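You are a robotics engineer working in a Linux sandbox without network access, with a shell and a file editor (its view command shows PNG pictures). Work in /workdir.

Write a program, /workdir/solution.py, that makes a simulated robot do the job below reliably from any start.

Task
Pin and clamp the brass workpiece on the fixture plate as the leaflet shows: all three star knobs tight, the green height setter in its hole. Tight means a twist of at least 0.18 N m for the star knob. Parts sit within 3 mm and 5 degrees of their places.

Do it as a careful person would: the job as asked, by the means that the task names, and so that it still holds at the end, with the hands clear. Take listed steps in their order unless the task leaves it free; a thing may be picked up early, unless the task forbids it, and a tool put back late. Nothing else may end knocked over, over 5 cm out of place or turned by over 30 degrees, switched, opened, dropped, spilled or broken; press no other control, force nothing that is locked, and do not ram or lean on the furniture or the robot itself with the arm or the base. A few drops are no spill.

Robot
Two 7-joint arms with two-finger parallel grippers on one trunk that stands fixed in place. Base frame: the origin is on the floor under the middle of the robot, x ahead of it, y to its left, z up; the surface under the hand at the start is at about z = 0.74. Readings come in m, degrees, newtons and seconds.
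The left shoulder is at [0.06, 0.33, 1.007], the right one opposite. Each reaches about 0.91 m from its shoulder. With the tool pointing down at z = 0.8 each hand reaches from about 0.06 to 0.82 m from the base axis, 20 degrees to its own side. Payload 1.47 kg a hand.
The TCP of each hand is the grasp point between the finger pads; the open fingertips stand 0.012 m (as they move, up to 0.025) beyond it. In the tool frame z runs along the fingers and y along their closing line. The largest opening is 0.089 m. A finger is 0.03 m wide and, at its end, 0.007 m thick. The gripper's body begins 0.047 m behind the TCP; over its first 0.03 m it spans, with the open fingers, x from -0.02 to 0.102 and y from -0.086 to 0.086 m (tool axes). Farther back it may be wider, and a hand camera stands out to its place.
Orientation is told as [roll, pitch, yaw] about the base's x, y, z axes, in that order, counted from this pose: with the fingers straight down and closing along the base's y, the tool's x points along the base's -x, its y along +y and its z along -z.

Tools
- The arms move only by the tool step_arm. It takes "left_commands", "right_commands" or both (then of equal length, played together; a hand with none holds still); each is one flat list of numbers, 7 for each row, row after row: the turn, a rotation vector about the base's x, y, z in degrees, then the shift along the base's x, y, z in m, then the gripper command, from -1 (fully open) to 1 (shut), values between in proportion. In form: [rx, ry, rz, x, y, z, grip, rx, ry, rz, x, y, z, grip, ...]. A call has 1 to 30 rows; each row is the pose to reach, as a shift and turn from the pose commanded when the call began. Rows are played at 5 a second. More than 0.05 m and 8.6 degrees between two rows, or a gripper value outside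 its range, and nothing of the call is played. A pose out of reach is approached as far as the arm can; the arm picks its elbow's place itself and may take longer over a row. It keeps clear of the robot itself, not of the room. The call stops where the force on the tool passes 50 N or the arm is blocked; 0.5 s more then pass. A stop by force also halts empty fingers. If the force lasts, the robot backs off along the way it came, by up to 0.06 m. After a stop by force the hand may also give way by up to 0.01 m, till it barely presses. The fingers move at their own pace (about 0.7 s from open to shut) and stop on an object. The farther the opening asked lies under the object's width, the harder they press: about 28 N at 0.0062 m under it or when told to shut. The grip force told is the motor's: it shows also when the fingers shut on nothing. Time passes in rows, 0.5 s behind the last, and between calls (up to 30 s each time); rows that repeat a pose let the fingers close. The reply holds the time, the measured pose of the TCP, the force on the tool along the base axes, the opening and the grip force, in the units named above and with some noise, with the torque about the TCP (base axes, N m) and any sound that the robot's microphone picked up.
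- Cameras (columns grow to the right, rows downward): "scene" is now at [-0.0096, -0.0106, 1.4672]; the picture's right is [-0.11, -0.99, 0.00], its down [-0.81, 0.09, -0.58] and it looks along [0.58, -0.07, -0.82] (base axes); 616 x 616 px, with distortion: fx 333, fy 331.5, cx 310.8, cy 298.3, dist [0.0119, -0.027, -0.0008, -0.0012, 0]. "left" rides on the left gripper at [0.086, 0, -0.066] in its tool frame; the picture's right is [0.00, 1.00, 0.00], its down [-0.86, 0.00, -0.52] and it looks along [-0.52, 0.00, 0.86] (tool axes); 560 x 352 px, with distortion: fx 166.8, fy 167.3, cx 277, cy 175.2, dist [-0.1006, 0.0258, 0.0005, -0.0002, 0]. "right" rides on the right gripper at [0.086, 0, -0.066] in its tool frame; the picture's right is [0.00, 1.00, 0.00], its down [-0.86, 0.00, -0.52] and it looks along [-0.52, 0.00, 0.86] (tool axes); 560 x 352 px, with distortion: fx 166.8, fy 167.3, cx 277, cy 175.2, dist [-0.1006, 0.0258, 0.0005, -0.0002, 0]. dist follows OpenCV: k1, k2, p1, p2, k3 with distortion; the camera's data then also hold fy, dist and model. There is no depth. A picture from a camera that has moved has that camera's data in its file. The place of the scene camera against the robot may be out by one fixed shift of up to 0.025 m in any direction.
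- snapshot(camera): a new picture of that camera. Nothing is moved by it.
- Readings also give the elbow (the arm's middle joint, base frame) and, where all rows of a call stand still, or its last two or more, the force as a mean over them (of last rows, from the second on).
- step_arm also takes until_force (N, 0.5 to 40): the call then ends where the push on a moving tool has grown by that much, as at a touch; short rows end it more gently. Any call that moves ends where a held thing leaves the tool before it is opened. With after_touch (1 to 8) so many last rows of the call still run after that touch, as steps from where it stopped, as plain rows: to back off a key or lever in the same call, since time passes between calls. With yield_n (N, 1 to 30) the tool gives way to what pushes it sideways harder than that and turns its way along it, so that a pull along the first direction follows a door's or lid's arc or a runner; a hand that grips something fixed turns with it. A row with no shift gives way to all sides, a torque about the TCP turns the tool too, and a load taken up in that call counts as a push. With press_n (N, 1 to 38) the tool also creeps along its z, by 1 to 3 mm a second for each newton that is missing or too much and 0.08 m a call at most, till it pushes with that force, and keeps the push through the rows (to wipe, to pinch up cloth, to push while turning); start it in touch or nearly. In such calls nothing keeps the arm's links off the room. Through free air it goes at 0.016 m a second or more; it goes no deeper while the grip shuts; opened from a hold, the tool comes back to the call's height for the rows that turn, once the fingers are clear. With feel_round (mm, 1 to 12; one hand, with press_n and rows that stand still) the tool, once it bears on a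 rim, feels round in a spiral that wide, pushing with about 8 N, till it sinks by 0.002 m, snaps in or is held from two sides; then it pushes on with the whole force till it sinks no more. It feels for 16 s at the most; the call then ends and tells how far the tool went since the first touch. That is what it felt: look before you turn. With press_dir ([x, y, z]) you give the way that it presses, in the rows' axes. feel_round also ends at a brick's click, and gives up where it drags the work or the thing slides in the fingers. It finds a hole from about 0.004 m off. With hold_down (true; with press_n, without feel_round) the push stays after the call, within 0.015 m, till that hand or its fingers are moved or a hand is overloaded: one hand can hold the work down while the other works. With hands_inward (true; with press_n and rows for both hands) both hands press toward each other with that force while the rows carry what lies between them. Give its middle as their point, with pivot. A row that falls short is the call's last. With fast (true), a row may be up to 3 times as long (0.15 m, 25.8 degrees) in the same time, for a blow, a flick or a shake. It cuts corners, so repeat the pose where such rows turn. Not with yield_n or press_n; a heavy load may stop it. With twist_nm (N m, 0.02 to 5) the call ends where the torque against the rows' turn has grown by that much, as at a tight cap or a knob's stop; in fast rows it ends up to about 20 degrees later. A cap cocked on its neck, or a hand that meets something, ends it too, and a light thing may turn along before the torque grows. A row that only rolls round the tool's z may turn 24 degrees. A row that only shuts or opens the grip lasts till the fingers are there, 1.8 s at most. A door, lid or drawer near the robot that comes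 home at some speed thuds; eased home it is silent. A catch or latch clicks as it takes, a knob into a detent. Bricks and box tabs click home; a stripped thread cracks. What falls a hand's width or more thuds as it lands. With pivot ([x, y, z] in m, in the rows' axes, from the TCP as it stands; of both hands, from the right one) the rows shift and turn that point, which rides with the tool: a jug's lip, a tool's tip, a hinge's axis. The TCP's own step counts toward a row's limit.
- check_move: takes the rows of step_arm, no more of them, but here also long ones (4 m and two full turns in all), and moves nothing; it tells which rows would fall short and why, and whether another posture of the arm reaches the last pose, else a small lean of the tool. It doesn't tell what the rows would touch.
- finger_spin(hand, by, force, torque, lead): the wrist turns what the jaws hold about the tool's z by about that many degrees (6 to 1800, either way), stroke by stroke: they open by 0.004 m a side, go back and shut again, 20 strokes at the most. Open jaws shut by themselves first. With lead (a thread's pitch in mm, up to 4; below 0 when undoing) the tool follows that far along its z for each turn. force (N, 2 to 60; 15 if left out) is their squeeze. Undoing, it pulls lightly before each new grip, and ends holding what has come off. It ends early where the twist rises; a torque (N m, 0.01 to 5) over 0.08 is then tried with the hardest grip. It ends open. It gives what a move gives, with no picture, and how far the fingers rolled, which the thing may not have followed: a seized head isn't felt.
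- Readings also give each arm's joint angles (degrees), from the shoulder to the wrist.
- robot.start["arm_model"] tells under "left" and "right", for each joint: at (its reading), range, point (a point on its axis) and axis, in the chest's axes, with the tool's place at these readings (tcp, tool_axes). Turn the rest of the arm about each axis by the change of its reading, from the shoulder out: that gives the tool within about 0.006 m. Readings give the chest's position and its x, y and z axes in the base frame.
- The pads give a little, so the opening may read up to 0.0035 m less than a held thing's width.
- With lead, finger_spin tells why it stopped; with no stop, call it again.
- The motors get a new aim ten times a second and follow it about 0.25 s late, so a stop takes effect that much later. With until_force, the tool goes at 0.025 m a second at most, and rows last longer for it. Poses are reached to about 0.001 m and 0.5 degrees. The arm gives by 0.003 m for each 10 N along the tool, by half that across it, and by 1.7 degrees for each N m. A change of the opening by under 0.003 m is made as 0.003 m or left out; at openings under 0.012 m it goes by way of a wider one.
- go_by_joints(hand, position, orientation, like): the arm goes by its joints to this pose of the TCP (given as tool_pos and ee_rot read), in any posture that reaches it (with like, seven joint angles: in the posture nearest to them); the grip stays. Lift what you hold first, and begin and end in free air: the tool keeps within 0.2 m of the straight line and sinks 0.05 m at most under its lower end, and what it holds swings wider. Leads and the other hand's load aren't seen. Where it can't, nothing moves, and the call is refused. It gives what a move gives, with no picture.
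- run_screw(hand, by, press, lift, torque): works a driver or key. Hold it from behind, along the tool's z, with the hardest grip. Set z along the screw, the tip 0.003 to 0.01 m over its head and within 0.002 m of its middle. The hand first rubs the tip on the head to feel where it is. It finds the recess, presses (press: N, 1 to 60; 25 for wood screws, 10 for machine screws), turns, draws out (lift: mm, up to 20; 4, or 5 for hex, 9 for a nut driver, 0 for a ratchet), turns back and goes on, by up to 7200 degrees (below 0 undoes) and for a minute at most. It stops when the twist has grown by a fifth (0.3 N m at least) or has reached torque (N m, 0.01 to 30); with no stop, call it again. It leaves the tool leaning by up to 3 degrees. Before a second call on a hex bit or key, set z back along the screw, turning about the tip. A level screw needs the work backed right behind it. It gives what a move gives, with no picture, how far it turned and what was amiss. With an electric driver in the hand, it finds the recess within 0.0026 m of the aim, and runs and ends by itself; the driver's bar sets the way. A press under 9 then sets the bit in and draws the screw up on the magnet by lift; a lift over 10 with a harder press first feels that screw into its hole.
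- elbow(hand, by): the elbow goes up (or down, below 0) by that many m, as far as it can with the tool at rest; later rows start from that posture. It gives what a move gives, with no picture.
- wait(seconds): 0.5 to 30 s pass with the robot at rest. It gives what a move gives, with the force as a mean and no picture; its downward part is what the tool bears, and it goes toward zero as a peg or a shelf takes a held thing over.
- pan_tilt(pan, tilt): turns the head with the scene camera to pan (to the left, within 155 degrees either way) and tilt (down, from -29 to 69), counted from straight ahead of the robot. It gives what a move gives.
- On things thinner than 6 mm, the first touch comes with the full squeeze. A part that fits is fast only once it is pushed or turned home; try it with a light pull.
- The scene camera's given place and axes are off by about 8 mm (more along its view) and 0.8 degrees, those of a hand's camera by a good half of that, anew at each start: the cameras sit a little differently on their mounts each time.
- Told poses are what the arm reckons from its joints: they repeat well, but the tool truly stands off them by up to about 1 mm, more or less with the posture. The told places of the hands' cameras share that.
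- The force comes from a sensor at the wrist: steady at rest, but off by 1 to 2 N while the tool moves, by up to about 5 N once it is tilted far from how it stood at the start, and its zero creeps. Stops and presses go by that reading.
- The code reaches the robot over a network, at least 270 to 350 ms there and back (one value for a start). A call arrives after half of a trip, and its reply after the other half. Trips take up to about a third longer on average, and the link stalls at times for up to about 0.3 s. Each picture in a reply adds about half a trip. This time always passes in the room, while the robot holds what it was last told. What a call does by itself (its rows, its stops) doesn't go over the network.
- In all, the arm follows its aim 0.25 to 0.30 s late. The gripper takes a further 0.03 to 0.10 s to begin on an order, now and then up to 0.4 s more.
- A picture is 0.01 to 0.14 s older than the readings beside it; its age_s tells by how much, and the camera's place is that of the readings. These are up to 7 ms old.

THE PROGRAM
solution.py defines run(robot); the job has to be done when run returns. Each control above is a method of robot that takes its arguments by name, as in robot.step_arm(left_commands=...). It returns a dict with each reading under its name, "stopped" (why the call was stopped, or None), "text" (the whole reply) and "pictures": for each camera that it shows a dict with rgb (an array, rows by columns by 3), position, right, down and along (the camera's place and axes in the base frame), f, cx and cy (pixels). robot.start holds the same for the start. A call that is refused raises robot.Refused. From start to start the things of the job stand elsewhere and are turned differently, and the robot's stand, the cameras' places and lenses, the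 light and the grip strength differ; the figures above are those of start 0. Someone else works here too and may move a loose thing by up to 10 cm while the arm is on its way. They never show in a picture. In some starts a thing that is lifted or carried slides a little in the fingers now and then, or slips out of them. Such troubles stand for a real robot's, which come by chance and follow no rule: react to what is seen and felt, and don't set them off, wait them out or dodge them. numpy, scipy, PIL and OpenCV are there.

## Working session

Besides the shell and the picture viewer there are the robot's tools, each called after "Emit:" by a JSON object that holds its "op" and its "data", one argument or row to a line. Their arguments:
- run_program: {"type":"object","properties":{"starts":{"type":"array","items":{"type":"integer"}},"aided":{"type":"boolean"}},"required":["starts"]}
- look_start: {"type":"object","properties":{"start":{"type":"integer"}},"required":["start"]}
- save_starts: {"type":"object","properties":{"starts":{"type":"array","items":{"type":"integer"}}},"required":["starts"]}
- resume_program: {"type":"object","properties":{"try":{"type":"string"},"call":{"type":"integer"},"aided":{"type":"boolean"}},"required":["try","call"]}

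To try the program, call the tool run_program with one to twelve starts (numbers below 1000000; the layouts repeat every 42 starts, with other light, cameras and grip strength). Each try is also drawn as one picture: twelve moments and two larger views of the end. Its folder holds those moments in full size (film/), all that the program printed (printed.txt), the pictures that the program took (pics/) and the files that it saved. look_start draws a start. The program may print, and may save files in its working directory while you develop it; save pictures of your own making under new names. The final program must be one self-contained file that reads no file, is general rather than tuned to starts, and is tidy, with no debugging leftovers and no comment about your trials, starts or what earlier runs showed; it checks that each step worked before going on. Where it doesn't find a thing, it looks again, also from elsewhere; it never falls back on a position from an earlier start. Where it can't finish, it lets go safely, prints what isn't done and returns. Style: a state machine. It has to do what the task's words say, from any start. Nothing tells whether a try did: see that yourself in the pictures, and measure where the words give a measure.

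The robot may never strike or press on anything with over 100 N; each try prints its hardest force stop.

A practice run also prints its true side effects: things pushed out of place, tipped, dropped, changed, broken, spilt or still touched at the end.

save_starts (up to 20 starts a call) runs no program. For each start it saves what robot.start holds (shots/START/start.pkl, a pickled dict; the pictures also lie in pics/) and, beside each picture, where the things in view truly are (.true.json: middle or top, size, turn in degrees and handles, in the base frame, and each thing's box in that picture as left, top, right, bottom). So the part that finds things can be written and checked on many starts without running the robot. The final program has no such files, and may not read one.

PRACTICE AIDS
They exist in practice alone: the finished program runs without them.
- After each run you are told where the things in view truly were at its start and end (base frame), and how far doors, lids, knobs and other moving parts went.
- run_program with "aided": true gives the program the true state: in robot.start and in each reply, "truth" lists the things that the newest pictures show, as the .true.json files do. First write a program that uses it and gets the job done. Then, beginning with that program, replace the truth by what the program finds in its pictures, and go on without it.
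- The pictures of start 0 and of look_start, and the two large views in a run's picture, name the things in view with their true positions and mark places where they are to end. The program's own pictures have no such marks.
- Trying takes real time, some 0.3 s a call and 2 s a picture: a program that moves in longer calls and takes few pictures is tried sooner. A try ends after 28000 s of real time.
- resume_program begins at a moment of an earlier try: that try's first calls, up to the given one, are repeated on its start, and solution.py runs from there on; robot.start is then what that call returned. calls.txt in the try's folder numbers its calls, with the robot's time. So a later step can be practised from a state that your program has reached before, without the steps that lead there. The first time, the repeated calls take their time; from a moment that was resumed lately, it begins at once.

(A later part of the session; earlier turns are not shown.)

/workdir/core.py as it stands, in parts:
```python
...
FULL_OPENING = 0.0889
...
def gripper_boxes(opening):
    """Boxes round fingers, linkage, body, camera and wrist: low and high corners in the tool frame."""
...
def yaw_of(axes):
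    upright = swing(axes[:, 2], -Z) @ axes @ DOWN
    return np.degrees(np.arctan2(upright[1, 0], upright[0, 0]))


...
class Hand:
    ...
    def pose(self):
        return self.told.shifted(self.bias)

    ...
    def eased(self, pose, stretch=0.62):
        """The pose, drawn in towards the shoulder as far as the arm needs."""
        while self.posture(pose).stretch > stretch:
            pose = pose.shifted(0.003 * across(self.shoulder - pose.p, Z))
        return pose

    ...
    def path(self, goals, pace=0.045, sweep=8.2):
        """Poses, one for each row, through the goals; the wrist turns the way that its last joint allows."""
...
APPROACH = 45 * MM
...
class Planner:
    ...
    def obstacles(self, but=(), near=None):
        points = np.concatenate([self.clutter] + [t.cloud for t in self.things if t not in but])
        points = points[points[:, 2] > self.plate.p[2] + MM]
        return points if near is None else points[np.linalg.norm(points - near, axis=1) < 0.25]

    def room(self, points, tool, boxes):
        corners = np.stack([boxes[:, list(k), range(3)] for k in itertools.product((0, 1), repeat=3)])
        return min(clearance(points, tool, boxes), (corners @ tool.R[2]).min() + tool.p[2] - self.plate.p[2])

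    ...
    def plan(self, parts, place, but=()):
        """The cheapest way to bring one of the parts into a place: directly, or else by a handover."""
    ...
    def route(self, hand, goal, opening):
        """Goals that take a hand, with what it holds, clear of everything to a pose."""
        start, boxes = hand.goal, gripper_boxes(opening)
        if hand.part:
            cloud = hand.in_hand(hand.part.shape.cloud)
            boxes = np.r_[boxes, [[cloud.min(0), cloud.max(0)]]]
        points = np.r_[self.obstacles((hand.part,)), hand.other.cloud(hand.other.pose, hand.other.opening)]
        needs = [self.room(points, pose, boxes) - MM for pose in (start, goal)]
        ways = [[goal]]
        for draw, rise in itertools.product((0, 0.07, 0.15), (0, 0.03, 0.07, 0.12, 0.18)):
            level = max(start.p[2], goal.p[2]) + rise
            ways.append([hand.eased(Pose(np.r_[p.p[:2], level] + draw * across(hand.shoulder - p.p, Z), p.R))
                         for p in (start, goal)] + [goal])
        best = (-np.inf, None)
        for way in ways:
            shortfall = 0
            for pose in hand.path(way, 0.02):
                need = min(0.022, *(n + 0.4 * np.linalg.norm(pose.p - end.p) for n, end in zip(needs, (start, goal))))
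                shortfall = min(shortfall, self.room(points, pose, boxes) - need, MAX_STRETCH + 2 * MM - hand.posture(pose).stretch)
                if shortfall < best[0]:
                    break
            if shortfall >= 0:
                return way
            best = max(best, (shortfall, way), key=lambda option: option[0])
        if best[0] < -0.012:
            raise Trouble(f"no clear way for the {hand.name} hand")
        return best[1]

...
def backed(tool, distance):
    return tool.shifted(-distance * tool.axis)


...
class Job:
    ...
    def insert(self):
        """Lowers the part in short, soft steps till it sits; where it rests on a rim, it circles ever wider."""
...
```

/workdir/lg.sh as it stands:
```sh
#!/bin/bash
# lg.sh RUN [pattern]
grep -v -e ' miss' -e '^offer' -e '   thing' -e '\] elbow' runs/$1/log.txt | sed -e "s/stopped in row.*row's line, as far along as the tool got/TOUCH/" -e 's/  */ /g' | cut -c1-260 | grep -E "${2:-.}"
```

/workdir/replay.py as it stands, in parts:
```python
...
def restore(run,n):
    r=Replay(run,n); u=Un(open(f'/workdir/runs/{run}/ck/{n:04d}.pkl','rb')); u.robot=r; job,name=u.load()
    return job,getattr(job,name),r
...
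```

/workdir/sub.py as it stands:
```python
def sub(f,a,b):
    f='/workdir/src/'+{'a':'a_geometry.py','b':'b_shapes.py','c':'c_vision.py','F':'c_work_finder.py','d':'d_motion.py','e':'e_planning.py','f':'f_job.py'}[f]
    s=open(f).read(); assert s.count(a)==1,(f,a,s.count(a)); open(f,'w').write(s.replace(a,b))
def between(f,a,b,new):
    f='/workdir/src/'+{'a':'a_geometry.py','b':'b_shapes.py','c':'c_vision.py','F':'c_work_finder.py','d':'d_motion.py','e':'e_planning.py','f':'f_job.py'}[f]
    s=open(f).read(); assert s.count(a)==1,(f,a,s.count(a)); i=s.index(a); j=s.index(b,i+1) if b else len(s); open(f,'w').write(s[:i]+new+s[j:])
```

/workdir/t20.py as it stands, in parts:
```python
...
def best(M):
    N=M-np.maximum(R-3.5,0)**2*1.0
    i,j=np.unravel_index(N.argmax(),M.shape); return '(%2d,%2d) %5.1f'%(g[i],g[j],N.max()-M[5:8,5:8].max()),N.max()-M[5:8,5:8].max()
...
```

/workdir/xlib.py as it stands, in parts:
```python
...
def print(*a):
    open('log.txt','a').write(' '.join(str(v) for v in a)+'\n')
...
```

Emit:
{"op": "run_program", "data": {
  "starts": [126,130,131,136,137,143,144,147,148,149,151,152]
}}

```text
start 126: the program ran to its end; ended at 1558 s after 689 calls; force stops 0; side effects: none; picture: runs/017_start126/film.png
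truly, at the start (base frame, m): dowel pin middle [0.674, 0.127, 0.758], turned 140.0 degrees; dowel pin middle [0.673, 0.012, 0.758], turned -13.0 degrees; brown spoil board middle [0.392, -0.371, 0.746], turned 100.0 degrees; brass workpiece middle [0.386, 0.086, 0.745], turned -96.0 degrees; black heel post middle [0.652, 0.257, 0.749], turned 91.0 degrees; red strap clamp middle [0.794, 0.227, 0.745], turned 59.0 degrees; black heel post middle [0.47, 0.137, 0.761], turned 174.0 degrees; red strap clamp middle [0.391, 0.205, 0.745], turned 163.0 degrees; black heel post middle [0.629, 0.079, 0.761], turned 83.0 degrees; red strap clamp middle [0.419, 0.279, 0.745], turned -161.0 degrees; green height setter middle [0.594, 0.143, 0.753], turned -159.0 degrees; star knob middle [0.415, -0.251, 0.754], turned -159.0 degrees; star knob middle [0.39, -0.052, 0.754], turned 91.0 degrees; star knob middle [0.665, -0.177, 0.754], turned 23.0 degrees; pin holder middle [0.563, 0.235, 0.748], turned -90.0 degrees; brass collar bush middle [0.583, 0.573, 0.748], turned -90.0 degrees
truly, at the end (base frame, m): dowel pin middle [0.493, -0.035, 0.762], turned 162.0 degrees; brown spoil board middle [0.493, -0.01, 0.762], turned 90.0 degrees; brass workpiece middle [0.493, -0.01, 0.773], turned -90.0 degrees; black heel post middle [0.493, -0.11, 0.766], turned -53.0 degrees; red strap clamp middle [0.493, 0.064, 0.783], turned -90.0 degrees; black heel post middle [0.568, -0.01, 0.766], turned -35.0 degrees; red strap clamp middle [0.542, -0.01, 0.783], turned 180.0 degrees; black heel post middle [0.493, 0.09, 0.766], turned -160.0 degrees; red strap clamp middle [0.493, -0.084, 0.783], turned 90.0 degrees; green height setter middle [0.568, -0.085, 0.76], turned -146.0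 degrees; star knob middle [0.493, -0.085, 0.782], turned -177.0 degrees; star knob middle [0.493, 0.065, 0.782], turned 40.0 degrees; star knob middle [0.543, -0.01, 0.782], turned 21.0 degrees; tallest rib middle [0.39, -0.506, 0.807], turned -90.0 degrees; shortest rib middle [0.39, -0.578, 0.78], turned -90.0 degrees; tail bone middle [0.39, -0.542, 0.765], turned -90.0 degrees
align: the right hand stopped: stopped in row 4 (right hand): the held thing left the tool; the commanded pose is now the measured one
put_down: the left hand stopped: stopped in row 11 (left hand): the held thing left the tool; the commanded pose is now the measured one
fetch: the strap clamp is not between the right fingers
The set-up is complete.
t 1558.3 cpu 85

start 130: the program ran to its end; ended at 1588 s after 689 calls; force stops 0; side effects: none; picture: runs/017_start130/film.png
truly, at the start (base frame, m): dowel pin middle [0.559, 0.082, 0.758], turned -142.0 degrees; dowel pin middle [0.747, 0.193, 0.758], turned -5.0 degrees; brown spoil board middle [0.492, -0.31, 0.746], turned -165.0 degrees; brass workpiece middle [0.581, -0.42, 0.745], turned 147.0 degrees; black heel post middle [0.521, 0.165, 0.761], turned -72.0 degrees; red strap clamp middle [0.46, 0.126, 0.745], turned -115.0 degrees; black heel post middle [0.513, 0.231, 0.761], turned -85.0 degrees; red strap clamp middle [0.527, 0.276, 0.745], turned 176.0 degrees; black heel post middle [0.41, -0.063, 0.761], turned 146.0 degrees; red strap clamp middle [0.744, -0.059, 0.745], turned 176.0 degrees; green height setter middle [0.465, 0.047, 0.755], turned -45.0 degrees; star knob middle [0.746, -0.179, 0.754], turned 139.0 degrees; star knob middle [0.531, -0.073, 0.75], turned 2.0 degrees;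 star knob middle [0.547, -0.156, 0.759], turned -145.0 degrees; pin holder middle [0.663, 0.185, 0.748], turned -90.0 degrees; knob holder middle [0.683, -0.31, 0.759], turned -90.0 degrees
truly, at the end (base frame, m): brown spoil board middle [0.594, -0.06, 0.762], turned 90.0 degrees; brass workpiece middle [0.593, -0.06, 0.773], turned 90.0 degrees; black heel post middle [0.668, -0.06, 0.766], turned -30.0 degrees; red strap clamp middle [0.642, -0.06, 0.783], turned -180.0 degrees; red strap clamp middle [0.593, 0.014, 0.783], turned -90.0 degrees; black heel post middle [0.593, 0.04, 0.766], turned 127.0 degrees; red strap clamp middle [0.593, -0.134, 0.783], turned 91.0 degrees; green height setter middle [0.668, -0.135, 0.76], turned 7.0 degrees; star knob middle [0.643, -0.06, 0.782], turned 4.0 degrees; star knob middle [0.593, 0.015, 0.782], turned 5.0 degrees; star knob middle [0.593, -0.135, 0.782], turned 112.0 degrees; tallest rib middle [0.49, -0.556, 0.807], turned -90.0 degrees; tail bone middle [0.49, -0.592, 0.765], turned -90.0 degrees; shortest rib middle [0.49, -0.628, 0.78], turned -90.0 degrees; skull half middle [0.489, -0.664, 0.763], turned 0.0 degrees; short rib middle [0.49, -0.7, 0.789], turned -90.0 degrees
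fetch: the spoil board is not where it was
fetch: the fingers met something on the way to the star knob
fetch: the fingers met something on the way to the star knob
fetch: the fingers met something on the way to the star knob
fetch: the fingers met something on the way to the star knob
fetch: the fingers met something on the way to the star knob
The set-up is complete.
t 1587.7 cpu 100

start 131: the program ran to its end; ended at 1314 s after 565 calls; force stops 0; side effects: none; picture: runs/017_start131/film.png
truly, at the start (base frame, m): dowel pin middle [0.316, 0.163, 0.758], turned 72.0 degrees; dowel pin middle [0.653, 0.276, 0.758], turned 172.0 degrees; brown spoil board middle [0.392, -0.296, 0.746], turned 125.0 degrees; brass workpiece middle [0.356, -0.088, 0.745], turned -113.0 degrees; black heel post middle [0.617, 0.107, 0.761], turned 37.0 degrees; red strap clamp middle [0.359, 0.337, 0.745], turned 132.0 degrees; black heel post middle [0.596, -0.009, 0.761], turned -43.0 degrees; red strap clamp middle [0.451, 0.34, 0.745], turned -37.0 degrees; black heel post middle [0.482, 0.255, 0.761], turned 85.0 degrees; red strap clamp middle [0.413, 0.162, 0.745], turned -68.0 degrees; green height setter middle [0.344, 0.119, 0.755], turned -144.0 degrees; star knob middle [0.496, -0.224, 0.754], turned 170.0 degrees; star knob middle [0.421, 0.033, 0.754], turned 158.0 degrees; star knob middle [0.436, -0.072, 0.754], turned -7.0 degrees; knob holder middle [0.583, -0.21, 0.759], turned -90.0 degrees; tallest rib middle [0.39, -0.456, 0.807], turned -90.0 degrees
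truly, at the end (base frame, m): dowel pin middle [0.493, 0.015, 0.762], turned 92.0 degrees; brown spoil board middle [0.493, 0.04, 0.762], turned 90.0 degrees; brass workpiece middle [0.493, 0.04, 0.773], turned -90.0 degrees; black heel post middle [0.568, 0.04, 0.766], turned 12.0 degrees; red strap clamp middle [0.492, -0.034, 0.783], turned 92.0 degrees; red strap clamp middle [0.494, 0.114, 0.783], turned -89.0 degrees; black heel post middle [0.493, 0.14, 0.766], turned 148.0 degrees; red strap clamp middle [0.543, 0.041, 0.783], turned 180.0 degrees; green height setter middle [0.568, -0.035, 0.76], turned -67.0 degrees; star knob middle [0.493, 0.115, 0.782], turned 125.0 degrees; star knob middle [0.543, 0.04, 0.782], turned -71.0 degrees; star knob middle [0.493, -0.035, 0.782], turned 126.0 degrees; tallest rib middle [0.39, -0.456, 0.807], turned -90.0 degrees; shortest rib middle [0.39, -0.528, 0.78], turned -90.0 degrees; tail bone middle [0.39, -0.492, 0.765], turned -90.0 degrees; short rib middle [0.39, -0.6, 0.789], turned -90.0 degrees
The set-up is complete.
t 1313.8 cpu 84

start 136: the program ran to its end; ended at 735 s after 334 calls; force stops 0; side effects: none; picture: runs/017_start136/film.png
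truly, at the start (base frame, m): dowel pin middle [0.388, 0.077, 0.758], turned -9.0 degrees; dowel pin middle [0.636, 0.285, 0.758], turned -18.0 degrees; brown spoil board middle [0.504, -0.231, 0.746], turned -71.0 degrees; brass workpiece middle [0.467, -0.353, 0.745], turned -1.0 degrees; black heel post middle [0.633, 0.231, 0.749], turned 95.0 degrees; red strap clamp middle [0.425, 0.285, 0.745], turned -135.0 degrees; black heel post middle [0.725, 0.296, 0.761], turned 71.0 degrees; red strap clamp middle [0.415, 0.028, 0.745], turned 16.0 degrees; black heel post middle [0.458, 0.154, 0.761], turned -72.0 degrees; red strap clamp middle [0.679, 0.074, 0.745], turned -92.0 degrees; green height setter middle [0.444, 0.086, 0.755], turned -134.0 degrees; star knob middle [0.499, -0.079, 0.76], turned 129.0 degrees; star knob middle [0.745, -0.299, 0.754], turned -103.0 degrees; star knob middle [0.694, -0.068, 0.754], turned 72.0 degrees; pin holder middle [0.539, 0.258, 0.748], turned -86.0 degrees; tallest rib middle [0.44, -0.506, 0.807], turned -90.0 degrees
truly, at the end (base frame, m): dowel pin middle [0.543, 0.015, 0.762], turned -31.0 degrees; dowel pin middle [0.543, -0.035, 0.762], turned -85.0 degrees; brown spoil board middle [0.542, -0.009, 0.762], turned 90.0 degrees; brass workpiece middle [0.51, -0.408, 0.745], turned -1.0 degrees; black heel post middle [0.633, 0.231, 0.749], turned 95.0 degrees; red strap clamp middle [0.425, 0.285, 0.745], turned -135.0 degrees; black heel post middle [0.725, 0.296, 0.761], turned 71.0 degrees; red strap clamp middle [0.415, 0.028, 0.745], turned 16.0 degrees; black heel post middle [0.458, 0.154, 0.761], turned -72.0 degrees; red strap clamp middle [0.679, 0.074, 0.745], turned -92.0 degrees; green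 height setter middle [0.444, 0.086, 0.755], turned -134.0 degrees; star knob middle [0.432, -0.03, 0.754], turned 130.0 degrees; star knob middle [0.745, -0.299, 0.754], turned -103.0 degrees; star knob middle [0.694, -0.068, 0.754], turned 72.0 degrees; tallest rib middle [0.44, -0.506, 0.807], turned -90.0 degrees; tail bone middle [0.44, -0.542, 0.765], turned -90.0 degrees
fetch: the workpiece is not where it was
fetch: no clear way for the right hand
fetch: no clear way for the right hand
fetch: no clear way for the right hand
fetch: no clear way for the right hand
fetch: no clear way for the right hand
fetch: no clear way for the right hand
fetch: no clear way for the right hand
fetch: no clear way for the right hand
fetch: no clear way for the right hand
fetch: no clear way for the right hand
fetch: no clear way for the right hand
ERR SystemError('stop')
t 734.5 cpu 61

start 137: the program ran to its end; ended at 1362 s after 572 calls; force stops 0; side effects: none; picture: runs/017_start137/film.png
truly, at the start (base frame, m): dowel pin middle [0.753, 0.105, 0.758], turned 100.0 degrees; dowel pin middle [0.752, 0.139, 0.758], turned -112.0 degrees; brown spoil board middle [0.482, -0.241, 0.746], turned 92.0 degrees; brass workpiece middle [0.478, -0.417, 0.745], turned -78.0 degrees; black heel post middle [0.536, 0.154, 0.761], turned -61.0 degrees; red strap clamp middle [0.531, 0.056, 0.745], turned 170.0 degrees; black heel post middle [0.468, -0.012, 0.761], turned 71.0 degrees; red strap clamp middle [0.474, -0.124, 0.745], turned -45.0 degrees; black heel post middle [0.728, -0.02, 0.749], turned 89.0 degrees; red strap clamp middle [0.524, 0.214, 0.745], turned -159.0 degrees; green height setter middle [0.48, 0.118, 0.755], turned -18.0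 degrees; star knob middle [0.746, -0.147, 0.754], turned -129.0 degrees; star knob middle [0.56, -0.288, 0.754], turned 157.0 degrees; star knob middle [0.605, -0.386, 0.754], turned -41.0 degrees; knob holder middle [0.683, -0.36, 0.759], turned -90.0 degrees; pin holder middle [0.663, 0.135, 0.748], turned -90.0 degrees
truly, at the end (base frame, m): dowel pin middle [0.593, -0.085, 0.762], turned -127.0 degrees; brown spoil board middle [0.593, -0.11, 0.762], turned 90.0 degrees; brass workpiece middle [0.593, -0.11, 0.773], turned -90.0 degrees; black heel post middle [0.593, -0.01, 0.766], turned -37.0 degrees; red strap clamp middle [0.593, -0.035, 0.783], turned -89.0 degrees; black heel post middle [0.668, -0.11, 0.766], turned -120.0 degrees; red strap clamp middle [0.643, -0.11, 0.783], turned 180.0 degrees; black heel post middle [0.593, -0.21, 0.766], turned -112.0 degrees; red strap clamp middle [0.593, -0.184, 0.783], turned 90.0 degrees; green height setter middle [0.668, -0.185, 0.76], turned 11.0 degrees; star knob middle [0.593, -0.185, 0.782], turned -27.0 degrees; star knob middle [0.643, -0.11, 0.782], turned -32.0 degrees; star knob middle [0.593, -0.035, 0.782], turned 148.0 degrees; tallest rib middle [0.49, -0.606, 0.807], turned -90.0 degrees; tail bone middle [0.49, -0.642, 0.765], turned -90.0 degrees; shortest rib middle [0.49, -0.678, 0.78], turned -90.0 degrees
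The set-up is complete.
t 1362.3 cpu 78

start 143: the program ran to its end; ended at 1549 s after 680 calls; force stops 0; side effects: none; picture: runs/017_start143/film.png
truly, at the start (base frame, m): dowel pin middle [0.623, 0.202, 0.758], turned 112.0 degrees; dowel pin middle [0.513, 0.222, 0.758], turned 48.0 degrees; brown spoil board middle [0.523, -0.079, 0.746], turned 165.0 degrees; brass workpiece middle [0.581, -0.382, 0.745], turned 121.0 degrees; black heel post middle [0.75, -0.027, 0.761], turned 156.0 degrees; red strap clamp middle [0.501, 0.052, 0.745], turned -105.0 degrees; black heel post middle [0.734, 0.017, 0.761], turned -134.0 degrees; red strap clamp middle [0.553, 0.073, 0.745], turned -102.0 degrees; black heel post middle [0.572, 0.157, 0.761], turned 145.0 degrees; red strap clamp middle [0.619, 0.119, 0.745], turned -79.0 degrees; green height setter middle [0.558, 0.206, 0.755], turned 130.0 degrees; star knob middle [0.631, 0.024, 0.758], turned 173.0 degrees; star knob middle [0.596, -0.226, 0.758], turned -21.0 degrees; star knob middle [0.598, -0.495, 0.754], turned 81.0 degrees; tallest rib middle [0.54, -0.606, 0.807], turned -90.0 degrees; knob holder middle [0.733, -0.36, 0.759], turned -90.0 degrees
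truly, at the end (base frame, m): brown spoil board middle [0.643, -0.11, 0.762], turned -90.0 degrees; brass workpiece middle [0.643, -0.11, 0.773], turned 90.0 degrees; black heel post middle [0.643, -0.21, 0.766], turned 162.0 degrees; red strap clamp middle [0.642, -0.185, 0.783], turned 92.0 degrees; black heel post middle [0.643, -0.01, 0.766], turned -92.0 degrees; red strap clamp middle [0.693, -0.11, 0.783], turned -180.0 degrees; black heel post middle [0.718, -0.11, 0.766], turned 94.0 degrees; red strap clamp middle [0.643, -0.036, 0.783], turned -90.0 degrees; green height setter middle [0.718, -0.185, 0.76], turned 97.0 degrees; star knob middle [0.693, -0.11, 0.782], turned 45.0 degrees; star knob middle [0.643, -0.185, 0.782], turned 39.0 degrees; star knob middle [0.643, -0.035, 0.782], turned 47.0 degrees; tallest rib middle [0.54, -0.606, 0.807], turned -90.0 degrees; tail bone middle [0.54, -0.642, 0.765], turned -90.0 degrees; shortest rib middle [0.54, -0.678, 0.78], turned -90.0 degrees; skull half middle [0.539, -0.714, 0.763], turned 0.0 degrees
fetch: the right hand stopped: stopped in row 4 (right hand): the held thing left the tool; the commanded pose is now the measured one
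fetch: the left hand stopped: stopped in row 4 (left hand): the held thing left the tool; the commanded pose is now the measured one
fetch: the right hand stopped: stopped in row 4 (right hand): the held thing left the tool; the commanded pose is now the measured one
The set-up is complete.
t 1548.5 cpu 90

start 144: the program ran to its end; ended at 1425 s after 608 calls; force stops 0; side effects: none; picture: runs/017_start144/film.png
truly, at the start (base frame, m): dowel pin middle [0.488, 0.233, 0.758], turned 57.0 degrees; dowel pin middle [0.709, 0.265, 0.758], turned 39.0 degrees; brown spoil board middle [0.79, -0.311, 0.746], turned 35.0 degrees; brass workpiece middle [0.479, -0.269, 0.745], turned -103.0 degrees; black heel post middle [0.452, 0.03, 0.761], turned 84.0 degrees; red strap clamp middle [0.444, 0.294, 0.745], turned -109.0 degrees; black heel post middle [0.418, 0.219, 0.761], turned -20.0 degrees; red strap clamp middle [0.504, 0.176, 0.745], turned 136.0 degrees; black heel post middle [0.458, -0.097, 0.761], turned 140.0 degrees; red strap clamp middle [0.441, 0.112, 0.745], turned 0.0 degrees; green height setter middle [0.69, 0.022, 0.755], turned 41.0 degrees; star knob middle [0.377, -0.122, 0.754], turned 59.0 degrees; star knob middle [0.643, -0.063, 0.759], turned 66.0 degrees; star knob middle [0.641, -0.122, 0.758], turned 36.0 degrees; pin holder middle [0.613, 0.185, 0.748], turned -90.0 degrees; brass collar bush middle [0.633, 0.523, 0.748], turned -90.0 degrees
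truly, at the end (base frame, m): dowel pin middle [0.543, -0.035, 0.762], turned 56.0 degrees; brown spoil board middle [0.543, -0.06, 0.762], turned 90.0 degrees; brass workpiece middle [0.544, -0.06, 0.773], turned -90.0 degrees; black heel post middle [0.618, -0.06, 0.766], turned -161.0 degrees; red strap clamp middle [0.543, -0.134, 0.783], turned 90.0 degrees; black heel post middle [0.543, -0.16, 0.766], turned 33.0 degrees; red strap clamp middle [0.543, 0.015, 0.783], turned -90.0 degrees; black heel post middle [0.543, 0.04, 0.766], turned -123.0 degrees; red strap clamp middle [0.593, -0.06, 0.783], turned 180.0 degrees; green height setter middle [0.618, -0.135, 0.76], turned 36.0 degrees; star knob middle [0.543, 0.015, 0.782], turned -16.0 degrees; star knob middle [0.593, -0.06, 0.782], turned 108.0 degrees; star knob middle [0.543, -0.135, 0.782], turned 138.0 degrees; tallest rib middle [0.44, -0.556, 0.807], turned -90.0 degrees; tail bone middle [0.44, -0.592, 0.765], turned -90.0 degrees; shortest rib middle [0.44, -0.628, 0.78], turned -90.0 degrees
The set-up is complete.
t 1425.0 cpu 83

start 147: the program ran to its end; ended at 1334 s after 559 calls; force stops 0; side effects: none; picture: runs/017_start147/film.png
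truly, at the start (base frame, m): dowel pin middle [0.389, 0.239, 0.758], turned -88.0 degrees; dowel pin middle [0.413, 0.145, 0.758], turned -15.0 degrees; brown spoil board middle [0.548, -0.154, 0.746], turned -175.0 degrees; brass workpiece middle [0.414, -0.138, 0.745], turned -112.0 degrees; black heel post middle [0.526, 0.218, 0.761], turned 114.0 degrees; red strap clamp middle [0.402, 0.083, 0.745], turned -42.0 degrees; black heel post middle [0.446, -0.022, 0.761], turned 99.0 degrees; red strap clamp middle [0.836, 0.289, 0.745], turned 168.0 degrees; black heel post middle [0.504, 0.281, 0.761], turned -52.0 degrees; red strap clamp middle [0.554, 0.406, 0.745], turned -153.0 degrees; green height setter middle [0.445, 0.209, 0.755], turned -33.0 degrees; star knob middle [0.723, -0.119, 0.754], turned -19.0 degrees; star knob middle [0.414, -0.259, 0.754], turned 163.0 degrees; star knob middle [0.518, -0.345, 0.754], turned -20.0 degrees; knob holder middle [0.663, -0.138, 0.759], turned -108.0 degrees; tallest rib middle [0.44, -0.456, 0.807], turned -90.0 degrees
truly, at the end (base frame, m): dowel pin middle [0.543, 0.065, 0.762], turned 78.0 degrees; brown spoil board middle [0.543, 0.04, 0.762], turned 90.0 degrees; brass workpiece middle [0.543, 0.04, 0.773], turned 90.0 degrees; black heel post middle [0.543, 0.14, 0.766], turned -91.0 degrees; red strap clamp middle [0.543, 0.114, 0.783], turned -90.0 degrees; black heel post middle [0.618, 0.04, 0.766], turned 72.0 degrees; red strap clamp middle [0.543, -0.034, 0.783], turned 91.0 degrees; black heel post middle [0.543, -0.06, 0.766], turned -7.0 degrees; red strap clamp middle [0.592, 0.039, 0.783], turned -180.0 degrees; green height setter middle [0.618, -0.035, 0.76], turned -50.0 degrees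; star knob middle [0.543, -0.035, 0.782], turned 109.0 degrees; star knob middle [0.543, 0.115, 0.782], turned -13.0 degrees; star knob middle [0.593, 0.04, 0.782], turned -115.0 degrees; tallest rib middle [0.44, -0.456, 0.807], turned -90.0 degrees; shortest rib middle [0.44, -0.528, 0.78], turned -90.0 degrees; tail bone middle [0.44, -0.492, 0.765], turned -90.0 degrees
The set-up is complete.
t 1334.3 cpu 79

start 148: the program ran to its end; ended at 555 s after 281 calls; force stops 0; side effects: none; picture: runs/017_start148/film.png
truly, at the start (base frame, m): dowel pin middle [0.671, 0.336, 0.758], turned -86.0 degrees; dowel pin middle [0.554, 0.146, 0.758], turned 144.0 degrees; brown spoil board middle [0.706, -0.271, 0.746], turned -91.0 degrees; brass workpiece middle [0.594, -0.289, 0.745], turned -110.0 degrees; black heel post middle [0.87, 0.231, 0.761], turned 62.0 degrees; red strap clamp middle [0.627, 0.239, 0.745], turned -165.0 degrees; black heel post middle [0.529, 0.318, 0.761], turned -54.0 degrees; red strap clamp middle [0.586, 0.328, 0.745], turned 118.0 degrees; black heel post middle [0.567, 0.188, 0.761], turned -42.0 degrees; red strap clamp middle [0.661, 0.174, 0.745], turned -177.0 degrees; green height setter middle [0.595, 0.064, 0.755], turned -112.0 degrees; star knob middle [0.703, -0.004, 0.765], turned 141.0 degrees; star knob middle [0.636, 0.0, 0.758], turned -91.0 degrees; star knob middle [0.654, -0.142, 0.754], turned -35.0 degrees; pin holder middle [0.763, 0.285, 0.748], turned -90.0 degrees; tallest rib middle [0.59, -0.456, 0.807], turned -90.0 degrees
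truly, at the end (base frame, m): dowel pin middle [0.693, 0.015, 0.762], turned -157.0 degrees; dowel pin middle [0.693, 0.065, 0.762], turned -3.0 degrees; brown spoil board middle [0.706, -0.271, 0.746], turned -91.0 degrees; brass workpiece middle [0.594, -0.289, 0.745], turned -110.0 degrees; black heel post middle [0.87, 0.231, 0.761], turned 62.0 degrees; red strap clamp middle [0.627, 0.239, 0.745], turned -165.0 degrees; black heel post middle [0.529, 0.318, 0.761], turned -54.0 degrees; red strap clamp middle [0.586, 0.328, 0.745], turned 118.0 degrees; black heel post middle [0.567, 0.188, 0.761], turned -42.0 degrees; red strap clamp middle [0.661, 0.174, 0.745], turned -177.0 degrees; green height setter middle [0.595, 0.064, 0.755], turned -112.0 degrees; star knob middle [0.703, -0.004, 0.765], turned 141.0 degrees; star knob middle [0.583, -0.059, 0.754], turned -92.0 degrees; star knob middle [0.654, -0.142, 0.754], turned -35.0 degrees; knob holder middle [0.783, -0.21, 0.759], turned -90.0 degrees; clamping leaflet middle [0.964, -0.031, 0.873], turned -86.0 degrees
choose: no way to grip a star knob
choose: no way to grip a star knob
choose: no way to grip a star knob
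choose: no way to grip a star knob
choose: no way to grip a star knob
choose: no way to grip a star knob
choose: no way to grip a star knob
choose: no way to grip a star knob
choose: no way to grip a star knob
choose: no way to grip a star knob
choose: no way to grip a star knob
choose: no way to grip a star knob
ERR SystemError('stop')
t 554.6 cpu 92

start 149: the program ran to its end; ended at 1355 s after 591 calls; force stops 0; side effects: none; picture: runs/017_start149/film.png
truly, at the start (base frame, m): dowel pin middle [0.491, 0.263, 0.758], turned 64.0 degrees; dowel pin middle [0.518, 0.113, 0.758], turned -128.0 degrees; brown spoil board middle [0.568, -0.309, 0.746], turned -114.0 degrees; brass workpiece middle [0.582, -0.461, 0.745], turned -159.0 degrees; black heel post middle [0.783, 0.176, 0.761], turned -110.0 degrees; red strap clamp middle [0.413, -0.055, 0.745], turned -109.0 degrees; black heel post middle [0.509, 0.016, 0.749], turned -89.0 degrees; red strap clamp middle [0.494, -0.045, 0.745], turned 77.0 degrees; black heel post middle [0.573, 0.227, 0.761], turned -175.0 degrees; red strap clamp middle [0.512, 0.157, 0.745], turned -172.0 degrees; green height setter middle [0.443, 0.196, 0.755], turned -5.0 degrees; star knob middle [0.536, -0.156, 0.754], turned -174.0 degrees; star knob middle [0.436, -0.15, 0.754], turned 30.0 degrees; star knob middle [0.466, -0.301, 0.754], turned -28.0 degrees; pin holder middle [0.663, 0.185, 0.748], turned -90.0 degrees; knob holder middle [0.683, -0.31, 0.759], turned -90.0 degrees
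truly, at the end (base frame, m): brown spoil board middle [0.593, -0.061, 0.762], turned -90.0 degrees; brass workpiece middle [0.593, -0.06, 0.773], turned -90.0 degrees; black heel post middle [0.593, 0.04, 0.766], turned -121.0 degrees; red strap clamp middle [0.593, -0.134, 0.783], turned 90.0 degrees; red strap clamp middle [0.643, -0.061, 0.783], turned -178.0 degrees; black heel post middle [0.668, -0.06, 0.766], turned -156.0 degrees; red strap clamp middle [0.593, 0.014, 0.783], turned -90.0 degrees; green height setter middle [0.668, -0.135, 0.76], turned -156.0 degrees; star knob middle [0.593, -0.135, 0.782], turned -27.0 degrees; star knob middle [0.643, -0.06, 0.782], turned -137.0 degrees; star knob middle [0.593, 0.015, 0.782], turned -27.0 degrees; tallest rib middle [0.49, -0.556, 0.807], turned -90.0 degrees; tail bone middle [0.49, -0.592, 0.765], turned -90.0 degrees; shortest rib middle [0.49, -0.628, 0.78], turned -90.0 degrees; skull half middle [0.489, -0.664, 0.763], turned 0.0 degrees; short rib middle [0.49, -0.7, 0.789], turned -90.0 degrees
The set-up is complete.
t 1354.8 cpu 85

start 151: the program ran to its end; ended at 1385 s after 550 calls; force stops 0; side effects: none; picture: runs/017_start151/film.png
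truly, at the start (base frame, m): dowel pin middle [0.378, 0.226, 0.758], turned -86.0 degrees; dowel pin middle [0.367, 0.153, 0.758], turned -119.0 degrees; brown spoil board middle [0.438, -0.22, 0.746], turned -23.0 degrees; brass workpiece middle [0.415, -0.095, 0.745], turned -42.0 degrees; black heel post middle [0.461, 0.266, 0.761], turned -130.0 degrees; red strap clamp middle [0.422, 0.122, 0.745], turned -56.0 degrees; black heel post middle [0.811, 0.353, 0.761], turned 32.0 degrees; red strap clamp middle [0.462, 0.208, 0.745], turned -171.0 degrees; black heel post middle [0.444, -0.009, 0.761], turned 1.0 degrees; red strap clamp middle [0.419, 0.351, 0.745], turned -92.0 degrees; green height setter middle [0.512, 0.296, 0.755], turned -78.0 degrees; star knob middle [0.625, -0.342, 0.754], turned 138.0 degrees; star knob middle [0.661, -0.061, 0.754], turned 151.0 degrees; star knob middle [0.42, -0.339, 0.754], turned 139.0 degrees; pin holder middle [0.613, 0.285, 0.748], turned -90.0 degrees; brass collar bush middle [0.633, 0.623, 0.748], turned -90.0 degrees
truly, at the end (base frame, m): dowel pin middle [0.543, 0.015, 0.762], turned -97.0 degrees; dowel pin middle [0.543, 0.065, 0.762], turned 139.0 degrees; brown spoil board middle [0.543, 0.04, 0.762], turned 90.0 degrees; brass workpiece middle [0.543, 0.04, 0.773], turned -90.0 degrees; red strap clamp middle [0.592, 0.04, 0.783], turned 180.0 degrees; black heel post middle [0.543, -0.06, 0.766], turned 5.0 degrees; red strap clamp middle [0.544, 0.114, 0.783], turned -90.0 degrees; black heel post middle [0.618, 0.04, 0.766], turned 40.0 degrees; red strap clamp middle [0.543, -0.034, 0.783], turned 89.0 degrees; green height setter middle [0.618, -0.035, 0.76], turned 44.0 degrees;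 star knob middle [0.593, 0.04, 0.782], turned -58.0 degrees; star knob middle [0.543, -0.035, 0.782], turned -144.0 degrees; star knob middle [0.543, 0.115, 0.782], turned 95.0 degrees; tallest rib middle [0.44, -0.456, 0.807], turned -90.0 degrees; shortest rib middle [0.44, -0.528, 0.78], turned -90.0 degrees; tail bone middle [0.44, -0.492, 0.765], turned -90.0 degrees
The set-up is complete.
t 1384.8 cpu 77

start 152: the program ran to its end; ended at 1307 s after 571 calls; force stops 0; side effects: none; picture: runs/017_start152/film.png
truly, at the start (base frame, m): dowel pin middle [0.678, 0.295, 0.758], turned -103.0 degrees; dowel pin middle [0.66, -0.046, 0.758], turned -150.0 degrees; brown spoil board middle [0.473, -0.243, 0.746], turned 167.0 degrees; brass workpiece middle [0.349, -0.262, 0.745], turned -56.0 degrees; black heel post middle [0.386, 0.234, 0.761], turned 7.0 degrees; red strap clamp middle [0.339, 0.116, 0.745], turned 27.0 degrees; black heel post middle [0.784, 0.265, 0.761], turned 141.0 degrees; red strap clamp middle [0.431, 0.111, 0.745], turned -69.0 degrees; black heel post middle [0.406, 0.177, 0.761], turned 126.0 degrees; red strap clamp middle [0.451, 0.269, 0.745], turned 9.0 degrees; green height setter middle [0.433, -0.057, 0.755], turned -4.0 degrees; star knob middle [0.385, 0.005, 0.754], turned 25.0 degrees; star knob middle [0.356, -0.124, 0.754], turned -38.0 degrees; star knob middle [0.447, -0.11, 0.759], turned -144.0 degrees; pin holder middle [0.563, 0.235, 0.748], turned -90.0 degrees; knob holder middle [0.583, -0.26, 0.759], turned -90.0 degrees
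truly, at the end (base frame, m): dowel pin middle [0.493, 0.015, 0.762], turned -164.0 degrees; dowel pin middle [0.493, -0.035, 0.762], turned -97.0 degrees; brown spoil board middle [0.493, -0.01, 0.762], turned 90.0 degrees; brass workpiece middle [0.493, -0.01, 0.773], turned 90.0 degrees; black heel post middle [0.493, 0.09, 0.766], turned 58.0 degrees; red strap clamp middle [0.542, -0.01, 0.783], turned -180.0 degrees; black heel post middle [0.493, -0.11, 0.766], turned 100.0 degrees; red strap clamp middle [0.492, -0.084, 0.783], turned 91.0 degrees; black heel post middle [0.568, -0.01, 0.766], turned 170.0 degrees; red strap clamp middle [0.493, 0.064, 0.783], turned -90.0 degrees; green height setter middle [0.568, -0.085, 0.76], turned -28.0 degrees; star knob middle [0.493, 0.065, 0.782], turned 60.0 degrees; star knob middle [0.543, -0.01, 0.782], turned -133.0 degrees; star knob middle [0.493, -0.085, 0.782], turned 170.0 degrees; tallest rib middle [0.39, -0.506, 0.807], turned -90.0 degrees; shortest rib middle [0.39, -0.578, 0.78], turned -90.0 degrees
The set-up is complete.
t 1306.8 cpu 77
```

```bash
cd /workdir; ./lg.sh 017_start136 'STATE|TROUBLE|PLAN|fit' | tail -32 | cut -c1-170; grep -n thing runs/017_start136/log.txt | tail -19; cat replay.py
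```

```text
TROUBLE no clear way for the right hand 
STATE recover 527.1 253 50
STATE search 532.2 255 50
STATE choose 569.8 270 52
PLAN workpiece workpiece 3.9 right [ 0.5084 -0.4078 0.7445] 
STATE fetch 569.8 270 52
TROUBLE no clear way for the right hand 
STATE recover 569.8 270 52
STATE search 574.8 272 52
STATE choose 613.9 289 54
PLAN workpiece workpiece 3.8 right [ 0.5083 -0.4077 0.7445] 
STATE fetch 613.9 289 54
TROUBLE no clear way for the right hand 
STATE recover 613.9 289 54
STATE search 619.0 291 54
STATE choose 655.5 305 56
PLAN workpiece workpiece 3.7 right [ 0.5084 -0.4078 0.7445] 
STATE fetch 655.5 305 56
TROUBLE no clear way for the right hand 
STATE recover 655.5 305 57
STATE search 655.5 305 57
STATE choose 694.0 319 58
PLAN workpiece workpiece 4.0 right [ 0.5084 -0.4078 0.7445] 
STATE fetch 694.0 319 58
TROUBLE no clear way for the right hand 
STATE recover 694.0 319 59
STATE search 698.8 321 59
STATE choose 734.5 334 60
PLAN workpiece workpiece 3.4 right [ 0.5084 -0.4077 0.7445] 
STATE fetch 734.5 334 60
TROUBLE no clear way for the right hand 
STATE recover 734.5 334 61
583:   thing dowel pin [ 0.542 -0.034  0.761] 0
584:   thing workpiece [ 0.508 -0.408  0.744] 0
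601:   thing leaflet [ 0.858 -0.043  0.872] 90
602:   thing pin holder [0.538 0.259 0.747] 0
603:   thing knob holder [ 0.632 -0.259  0.758] 0
604:   thing spoil board [ 0.542 -0.009  0.761] 0
605:   thing strap clamp [0.679 0.074 0.744] 2
606:   thing strap clamp [0.413 0.029 0.744] 0
607:   thing strap clamp [0.424 0.286 0.744] 0
608:   thing height setter [0.442 0.086 0.754] 0
609:   thing star knob [ 0.745 -0.299  0.753] 90
610:   thing heel post [0.632 0.232 0.749] 90
611:   thing star knob [ 0.432 -0.029  0.754] 89
612:   thing star knob [ 0.693 -0.067  0.753] 88
613:   thing heel post [0.457 0.155 0.76 ] 0
614:   thing heel post [0.724 0.297 0.76 ] 0
615:   thing dowel pin [0.541 0.016 0.761] 0
616:   thing dowel pin [ 0.542 -0.034  0.761] 0
617:   thing workpiece [ 0.508 -0.408  0.744] 0
"""from replay import *; job,state,robot = restore('010_start1', 56)"""
import os,sys,pickle
sys.path.insert(0,'/workdir')
from common import calls
exec(''.join(open(f'/workdir/src/{f}').read() for f in sorted(os.listdir('/workdir/src')) if f.endswith('.py'))+open('/workdir/dev_head.py').read())
os.makedirs('/workdir/runs/tmp',exist_ok=True); os.chdir('/workdir/runs/tmp')
def log(*a): print(*a) if LOUD[0] and 'miss' not in str(a[0]) else None
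LOUD=[True]
def checkpoint(*a): pass
_C={}
def record(run):
    if run not in _C: _C.clear(); _C[run]=[c for c in calls(run) if not isinstance(c[2],tuple)]
    return _C[run]
class Replay(Recorder):
    class Refused(Exception): pass
    def __init__(s,run,n):
        s.c=record(run); s.n=n; s.start=s.c[0][2]; s.off=int(sorted(os.listdir(f'/workdir/runs/{run}/ck'))[0][:4]) if s.c[1][0]!='go_by_joints' else 0
    def __getattr__(s,name):
        def call(**kw):
            s.n+=1
            while s.c[s.n-s.off][0]!=name or s.c[s.n-s.off][1].get('camera')!=kw.get('camera'): s.n+=1
            return s.c[s.n-s.off][2]
        return call
def restore(run,n):
    r=Replay(run,n); u=Un(open(f'/workdir/runs/{run}/ck/{n:04d}.pkl','rb')); u.robot=r; job,name=u.load()
    return job,getattr(job,name),r
def states(run): return [(l.split()[1],int(l.split()[3])) for l in open(f'/workdir/runs/{run}/log.txt') if l.startswith('STATE')]
def views_at(job,run,ns):
    """views for the snapshot calls with these numbers"""
    c=record(run); off=job.link.robot.off; out=[]
    for n in ns:
        job.link.reading=next(r for _,_,r in c[n-off::-1] if 'left_tool_pos' in r); job.link.robot.n=n-1
        out.append(next(h for h in job.hands if h.name==c[n-off][1]['camera']).view())
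    return out
def snaps(run,a,b):
    c=record(run); off=Replay(run,0).off
    return [n for n in range(a,min(b,len(c)+off-1)+1) if c[n-off][0]=='snapshot']
```

View /workdir/runs/017_start136/film/11_735s.png

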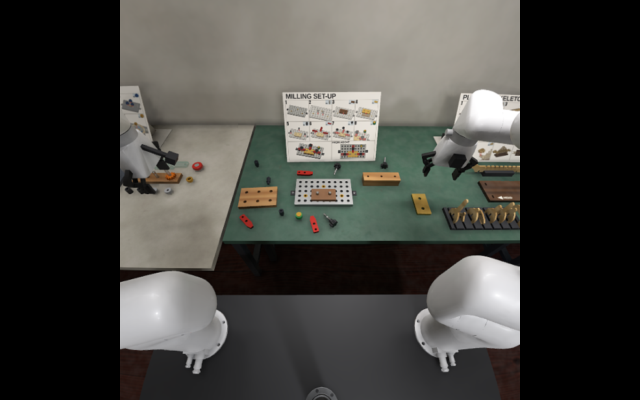

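```bash
cd /workdir; cat > /tmp/d.py <<'EOF'
import sys; sys.path.insert(0,'/workdir')
from replay import *
job,state,robot=restore('017_start136',305)
print(state.__name__)
job,state,robot=restore('017_start136',319)
P=job.planner; pick=job.plan.pick; hand=pick.hand
tool=pick.pose@pick.held
print('tool',tool.p,tool.axis,yaw_of(tool.R), 'opening',pick.grasp.opening, hand.opening)
goal=hand.eased(backed(tool,APPROACH),0.64)
print('goal',goal.p,'start',hand.goal.p,yaw_of(hand.goal.R))
pts=P.obstacles()
for op in (pick.grasp.opening,FULL_OPENING):
    b=gripper_boxes(op)
    print(op,[round(P.room(pts,p,b)*1000,1) for p in (hand.goal,goal,tool)])
c=P.clutter; c=c[np.linalg.norm(c[:,:2]-tool.p[:2],axis=1)<0.15]
print(len(c),c.min(0),c.max(0))
import matplotlib; matplotlib.use('Agg')
EOF
python3 /tmp/d.py 2>&1 | tail; sed -n '/def clutter/,/^class /p' src/c_work_finder.py; ./lg.sh 017_start136 'STATE|TROUBLE|PLAN|fit' | sed -n '/workpiece/,$p' | head -24 | cut -c1-170
```

```text
tool [ 0.5084 -0.4078  0.7654] [-0.1736  0.0037 -0.9848] 178.77050093832844 opening 0.063 0.0889
goal [ 0.5162 -0.4079  0.8097] start [ 0.5084 -0.4078  0.9295] 169.99999999999662
0.063 [np.float64(30.0), np.float64(9.5), np.float64(3.2)]
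0.0889 [np.float64(29.8), np.float64(9.4), np.float64(3.6)]
6580 [ 0.392  -0.5545  0.7435] [ 0.497  -0.4795  0.8875]
Traceback (most recent call last):
  File "/tmp/d.py", line 17, in <module>
    import matplotlib; matplotlib.use('Agg')
    ^^^^^^^^^^^^^^^^^
ModuleNotFoundError: No module named 'matplotlib'
    def clutter(self, views, known):
        """Points that fill whatever else stands on the benches."""
        feet = self.points[reshaped(self.taken(views, known), cv2.MORPH_DILATE, 3).ravel()]
        if not len(feet):
            return feet
        columns = feet[:, None] + np.arange(0.004, 0.15, 0.006)[:, None] * Z
        solid = self.bare(views, columns, (MAT, BEIGE))[0] < 0.2
        return columns[np.logical_or.accumulate(solid[:, ::-1], 1)[:, ::-1]]


def nearest_views(views, point, count):
    """The views that show a place best, with their weights."""
    around = point + 12 * MM * np.array([X + Z, Y + Z, Z - X, Z - Y, Z])
    weights = [v.shows(around).mean() * v.weight(point) for v in views]
    return [(views[i], weights[i]) for i in np.argsort(weights)[::-1][:count] if weights[i] > 0]


def colour_score(shape, places, turns, weighted_views):
    """Per pose, the area (mm²) of the shape's image whose colours speak for it, less the area against it."""
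    every = max(1, len(shape.skin) // 260)
    pick = np.random.default_rng(0).permutation(len(shape.skin))[::every]
    points = shape.skin[pick] @ turns.transpose(0, 2, 1) + places[:, None]
    normals = shape.normals[pick] @ turns.transpose(0, 2, 1)
    sideways = (normals[..., 2] < 0.5).astype(int)
    total = np.zeros(len(places))
    for view, weight in weighted_views:
        facing = (unit(view.camera.p - points) * normals).sum(-1)
        pose, point = np.nonzero(facing > 0)
        odds, shows = view.evidence(points[pose, point], shape.colours[pick][point], sideways[pose, point])
        total += weight * np.bincount(pose, odds * shows * facing[pose, point] * shape.areas[pick][point], len(places))
    return total * every / MM ** 2 / (sum(w for _, w in weighted_views) + 0.3)


def climb(shape, pose, weighted_views, spread, rounds=7):
    """Improves a pose's colour score by a narrowing random search; spread is in millimetres and degrees."""
    chance = np.random.default_rng(1)
    for step in range(rounds):
        moves = chance.normal(size=(28, 6)) * spread * 0.75 ** step
        moves[0] = 0
        for _ in range(2):
            spins = Rotation.from_rotvec(moves[:, 3:], True).as_matrix()
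            centre = pose(shape.centre)
            places = centre + moves[:, :3] * MM + spins @ (pose.p - centre)
            scores = colour_score(shape, places, spins @ pose.R, weighted_views)
            best = np.argsort(-scores)
            moves = np.r_[moves[best[:1]], [moves[best[:n]].mean(0) for n in (2, 4, 7)]]
        pose = Pose(places[best[0]], spins[best[0]] @ pose.R)
    return scores[best[0]], pose


def support(shape, pose, views):
    """A score for a pose that counts the edge points borne out and, less, the colours."""
    edges = sum(count * (share - 0.35) for count, share in (edge_support(shape, pose, view) for view in views))
    colour = colour_score(shape, pose.p[None], pose.R[None], [(view, 1) for view in views])[0]
    return edges + 0.15 * len(views) * colour * (MM / shape.step) ** 2


def star_turns(shape):
    """The turns about its own axis that have to be tried to fit a shape."""
    return [Pose(R=turn(Z, degrees)) for degrees in ((0, 15, -15, 30) if shape is KNOB else (0,))]


def fit(shape, pose, views, slack):
    fits = [refine(shape, pose @ spin, views, slack) for spin in star_turns(shape)]
    return fits[0] if len(fits) == 1 else max(fits, key=lambda found: support(shape, found, views))


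def rest_turns(shape):
    """The ways in which a shape may stand, lie or lean."""
    if not shape.round:
        return [turn(Z, yaw) for yaw in range(0, 360 if shape is CLAMP else 180, 15)]
    tilts = {PIN: (90,), POST: (90, 65, 115), SETTER: (90, 65), KNOB: (90, 70, 110, 140)}[shape]
    turns = [turn(Z, yaw) @ turn(X, tilt) for tilt in tilts for yaw in range(0, 360, 20)]
    if shape is KNOB:
        turns += [way @ turn(Z, 30) for way in turns[:18]]
    ends = (0, 180) if shape in (SETTER, KNOB) else (0,)
    return turns + [turn(Z, yaw) @ turn(X, tilt) for tilt in ends for yaw in ((0, 20, 40) if shape is KNOB else (0,))]


class Finder:
PLAN workpiece workpiece 1.8 right [ 0.4661 -0.3523 0.7445] 
STATE fetch 284.7 149 37
 fit 15 fetch workpiece [ 0.55 1.51 -0.02] [ 0.02 0.04 -0.31] merit [-0.92 0.13] [0.14]
TROUBLE the workpiece is not where it was 
STATE recover 289.1 151 37
STATE search 293.1 153 37
STATE choose 310.4 163 39
PLAN workpiece workpiece 3.5 right [ 0.5083 -0.4078 0.7445] 
STATE fetch 310.4 163 39
TROUBLE no clear way for the right hand 
STATE recover 310.4 163 39
STATE search 315.6 165 39
STATE choose 348.3 177 41
PLAN workpiece workpiece 4.2 right [ 0.5082 -0.4077 0.7445] 
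STATE fetch 348.3 177 41
TROUBLE no clear way for the right hand 
STATE recover 348.3 177 41
STATE search 348.3 177 41
STATE choose 392.6 196 43
PLAN workpiece workpiece 4.2 right [ 0.5084 -0.4078 0.7445] 
STATE fetch 392.6 196 43
TROUBLE no clear way for the right hand 
STATE recover 392.6 196 43
STATE search 397.4 198 43
```

```bash
cd /workdir; cat > /tmp/e.py <<'EOF'
from sub import *
sub('e', """        if best[0] < -0.012:
""", """        if min(self.room(points, pose, boxes) for pose in hand.path(best[1], 0.01)) < min(0.002, *needs) - 0.002:
""")
EOF
python3 /tmp/e.py; ./lg.sh 017_start148 'STATE|TROUBLE|PLAN|fit' | grep -v -e 'STATE \(align\|insert\|release\|recover\|search\)' | head -40 | cut -c1-170; grep thing runs/017_start148/log.txt | tail -18; ls runs/017_start148/pics | tail -5
```

```text
STATE stand_back 0.0 0 1
STATE locate_plate 5.1 2 1
STATE calibrate 6.5 4 1
STATE choose 86.9 56 27
PLAN left pin left pin 0.7 left [0.5549 0.1465 0.7576] 
STATE fetch 86.9 56 29
 fit 1 fetch dowel pin [ 0.03 -0.06 -0. ] [-0.02 -0.19 -0.01] merit [0.53 0.73] [0.73]
 fit 2 measure dowel pin [-0.78 0.06 -0.25] [ 0.03 0.17 -0. ] merit [0.01 0.65] [0.8, 0.7]
 fit 3 measure dowel pin [-1.03 -0.15 -0.26] [ 0.07 0.33 -0. ] merit [0.03 0.71] [0.8, 0.89, 0.77, 0.71]
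 fit 4 seated dowel pin [0.34 0.09 0.28] [0.25 0.65 0.06] merit [0.12 0.63] [0.58, 0.71]
STATE choose 165.2 85 32
PLAN right pin right pin 3.0 left [0.6719 0.3359 0.7576] 
STATE fetch 165.2 85 34
 fit 5 fetch dowel pin [ 0.01 0.18 -0. ] [-0.06 0.14 0.03] merit [0.38 0.57] [0.58]
 fit 6 measure dowel pin [-0.21 -0.14 0.08] [-0.05 0.11 -0.01] merit [0.06 0.62] [0.67, 0.78]
 fit 7 measure dowel pin [-0.28 -0.16 0.05] [0.02 0.1 0. ] merit [0.07 0.64] [0.66, 0.66, 0.67, 0.78]
 fit 8 seated dowel pin [ 0.2 -0.25 -0.21] [ 0.07 -0.18 -0.09] merit [0.04 0.73] [0.8, 0.61]
STATE choose 221.1 112 37
PLAN spoil board None 2.4 left [0.6374 0.0007 0.7574] 
STATE fetch 221.1 112 38
 fit 9 fetch star knob [-0.09 -0.43 -0. ] [0. 0.04 0.26] merit [0.54 0.61] [0.62]
STATE put_down 232.8 117 38
 fit 10 measure star knob [-0.09 0.57 -0.29] [ 0.05 -0.11 -0.04] merit [0.08 0.43] [0.48]
STATE choose 242.8 123 38
TROUBLE no way to grip a star knob 
STATE choose 275.2 140 44
TROUBLE no way to grip a star knob 
STATE choose 306.8 157 48
TROUBLE no way to grip a star knob 
STATE choose 333.7 170 53
TROUBLE no way to grip a star knob 
STATE choose 360.1 183 57
TROUBLE no way to grip a star knob 
STATE choose 386.4 196 61
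TROUBLE no way to grip a star knob 
STATE choose 412.8 209 66
TROUBLE no way to grip a star knob 
STATE choose 441.6 224 70
TROUBLE no way to grip a star knob 
STATE choose 470.7 239 75
   thing dowel pin [0.694 0.065 0.762] 0
   thing leaflet [ 0.97  -0.028  0.872] 90
   thing pin holder [0.764 0.285 0.748] 0
   thing knob holder [ 0.784 -0.21   0.759] 0
   thing spoil board [ 0.707 -0.271  0.746] 0
   thing workpiece [ 0.595 -0.289  0.745] 0
   thing strap clamp [0.628 0.24  0.745] 0
   thing strap clamp [0.587 0.328 0.745] 0
   thing strap clamp [0.662 0.175 0.745] 0
   thing height setter [0.596 0.065 0.755] 0
   thing star knob [ 0.655 -0.142  0.754] 89
   thing star knob [ 0.584 -0.058  0.754] 89
   thing heel post [0.871 0.231 0.761] 0
   thing heel post [0.568 0.189 0.761] 0
   thing heel post [0.53  0.318 0.761] 0
   thing star knob [ 0.704 -0.004  0.764] 73
   thing dowel pin [0.694 0.015 0.762] 0
   thing dowel pin [0.694 0.065 0.762] 0
318_right.png
320_right.json
320_right.png
322_right.json
322_right.png
```

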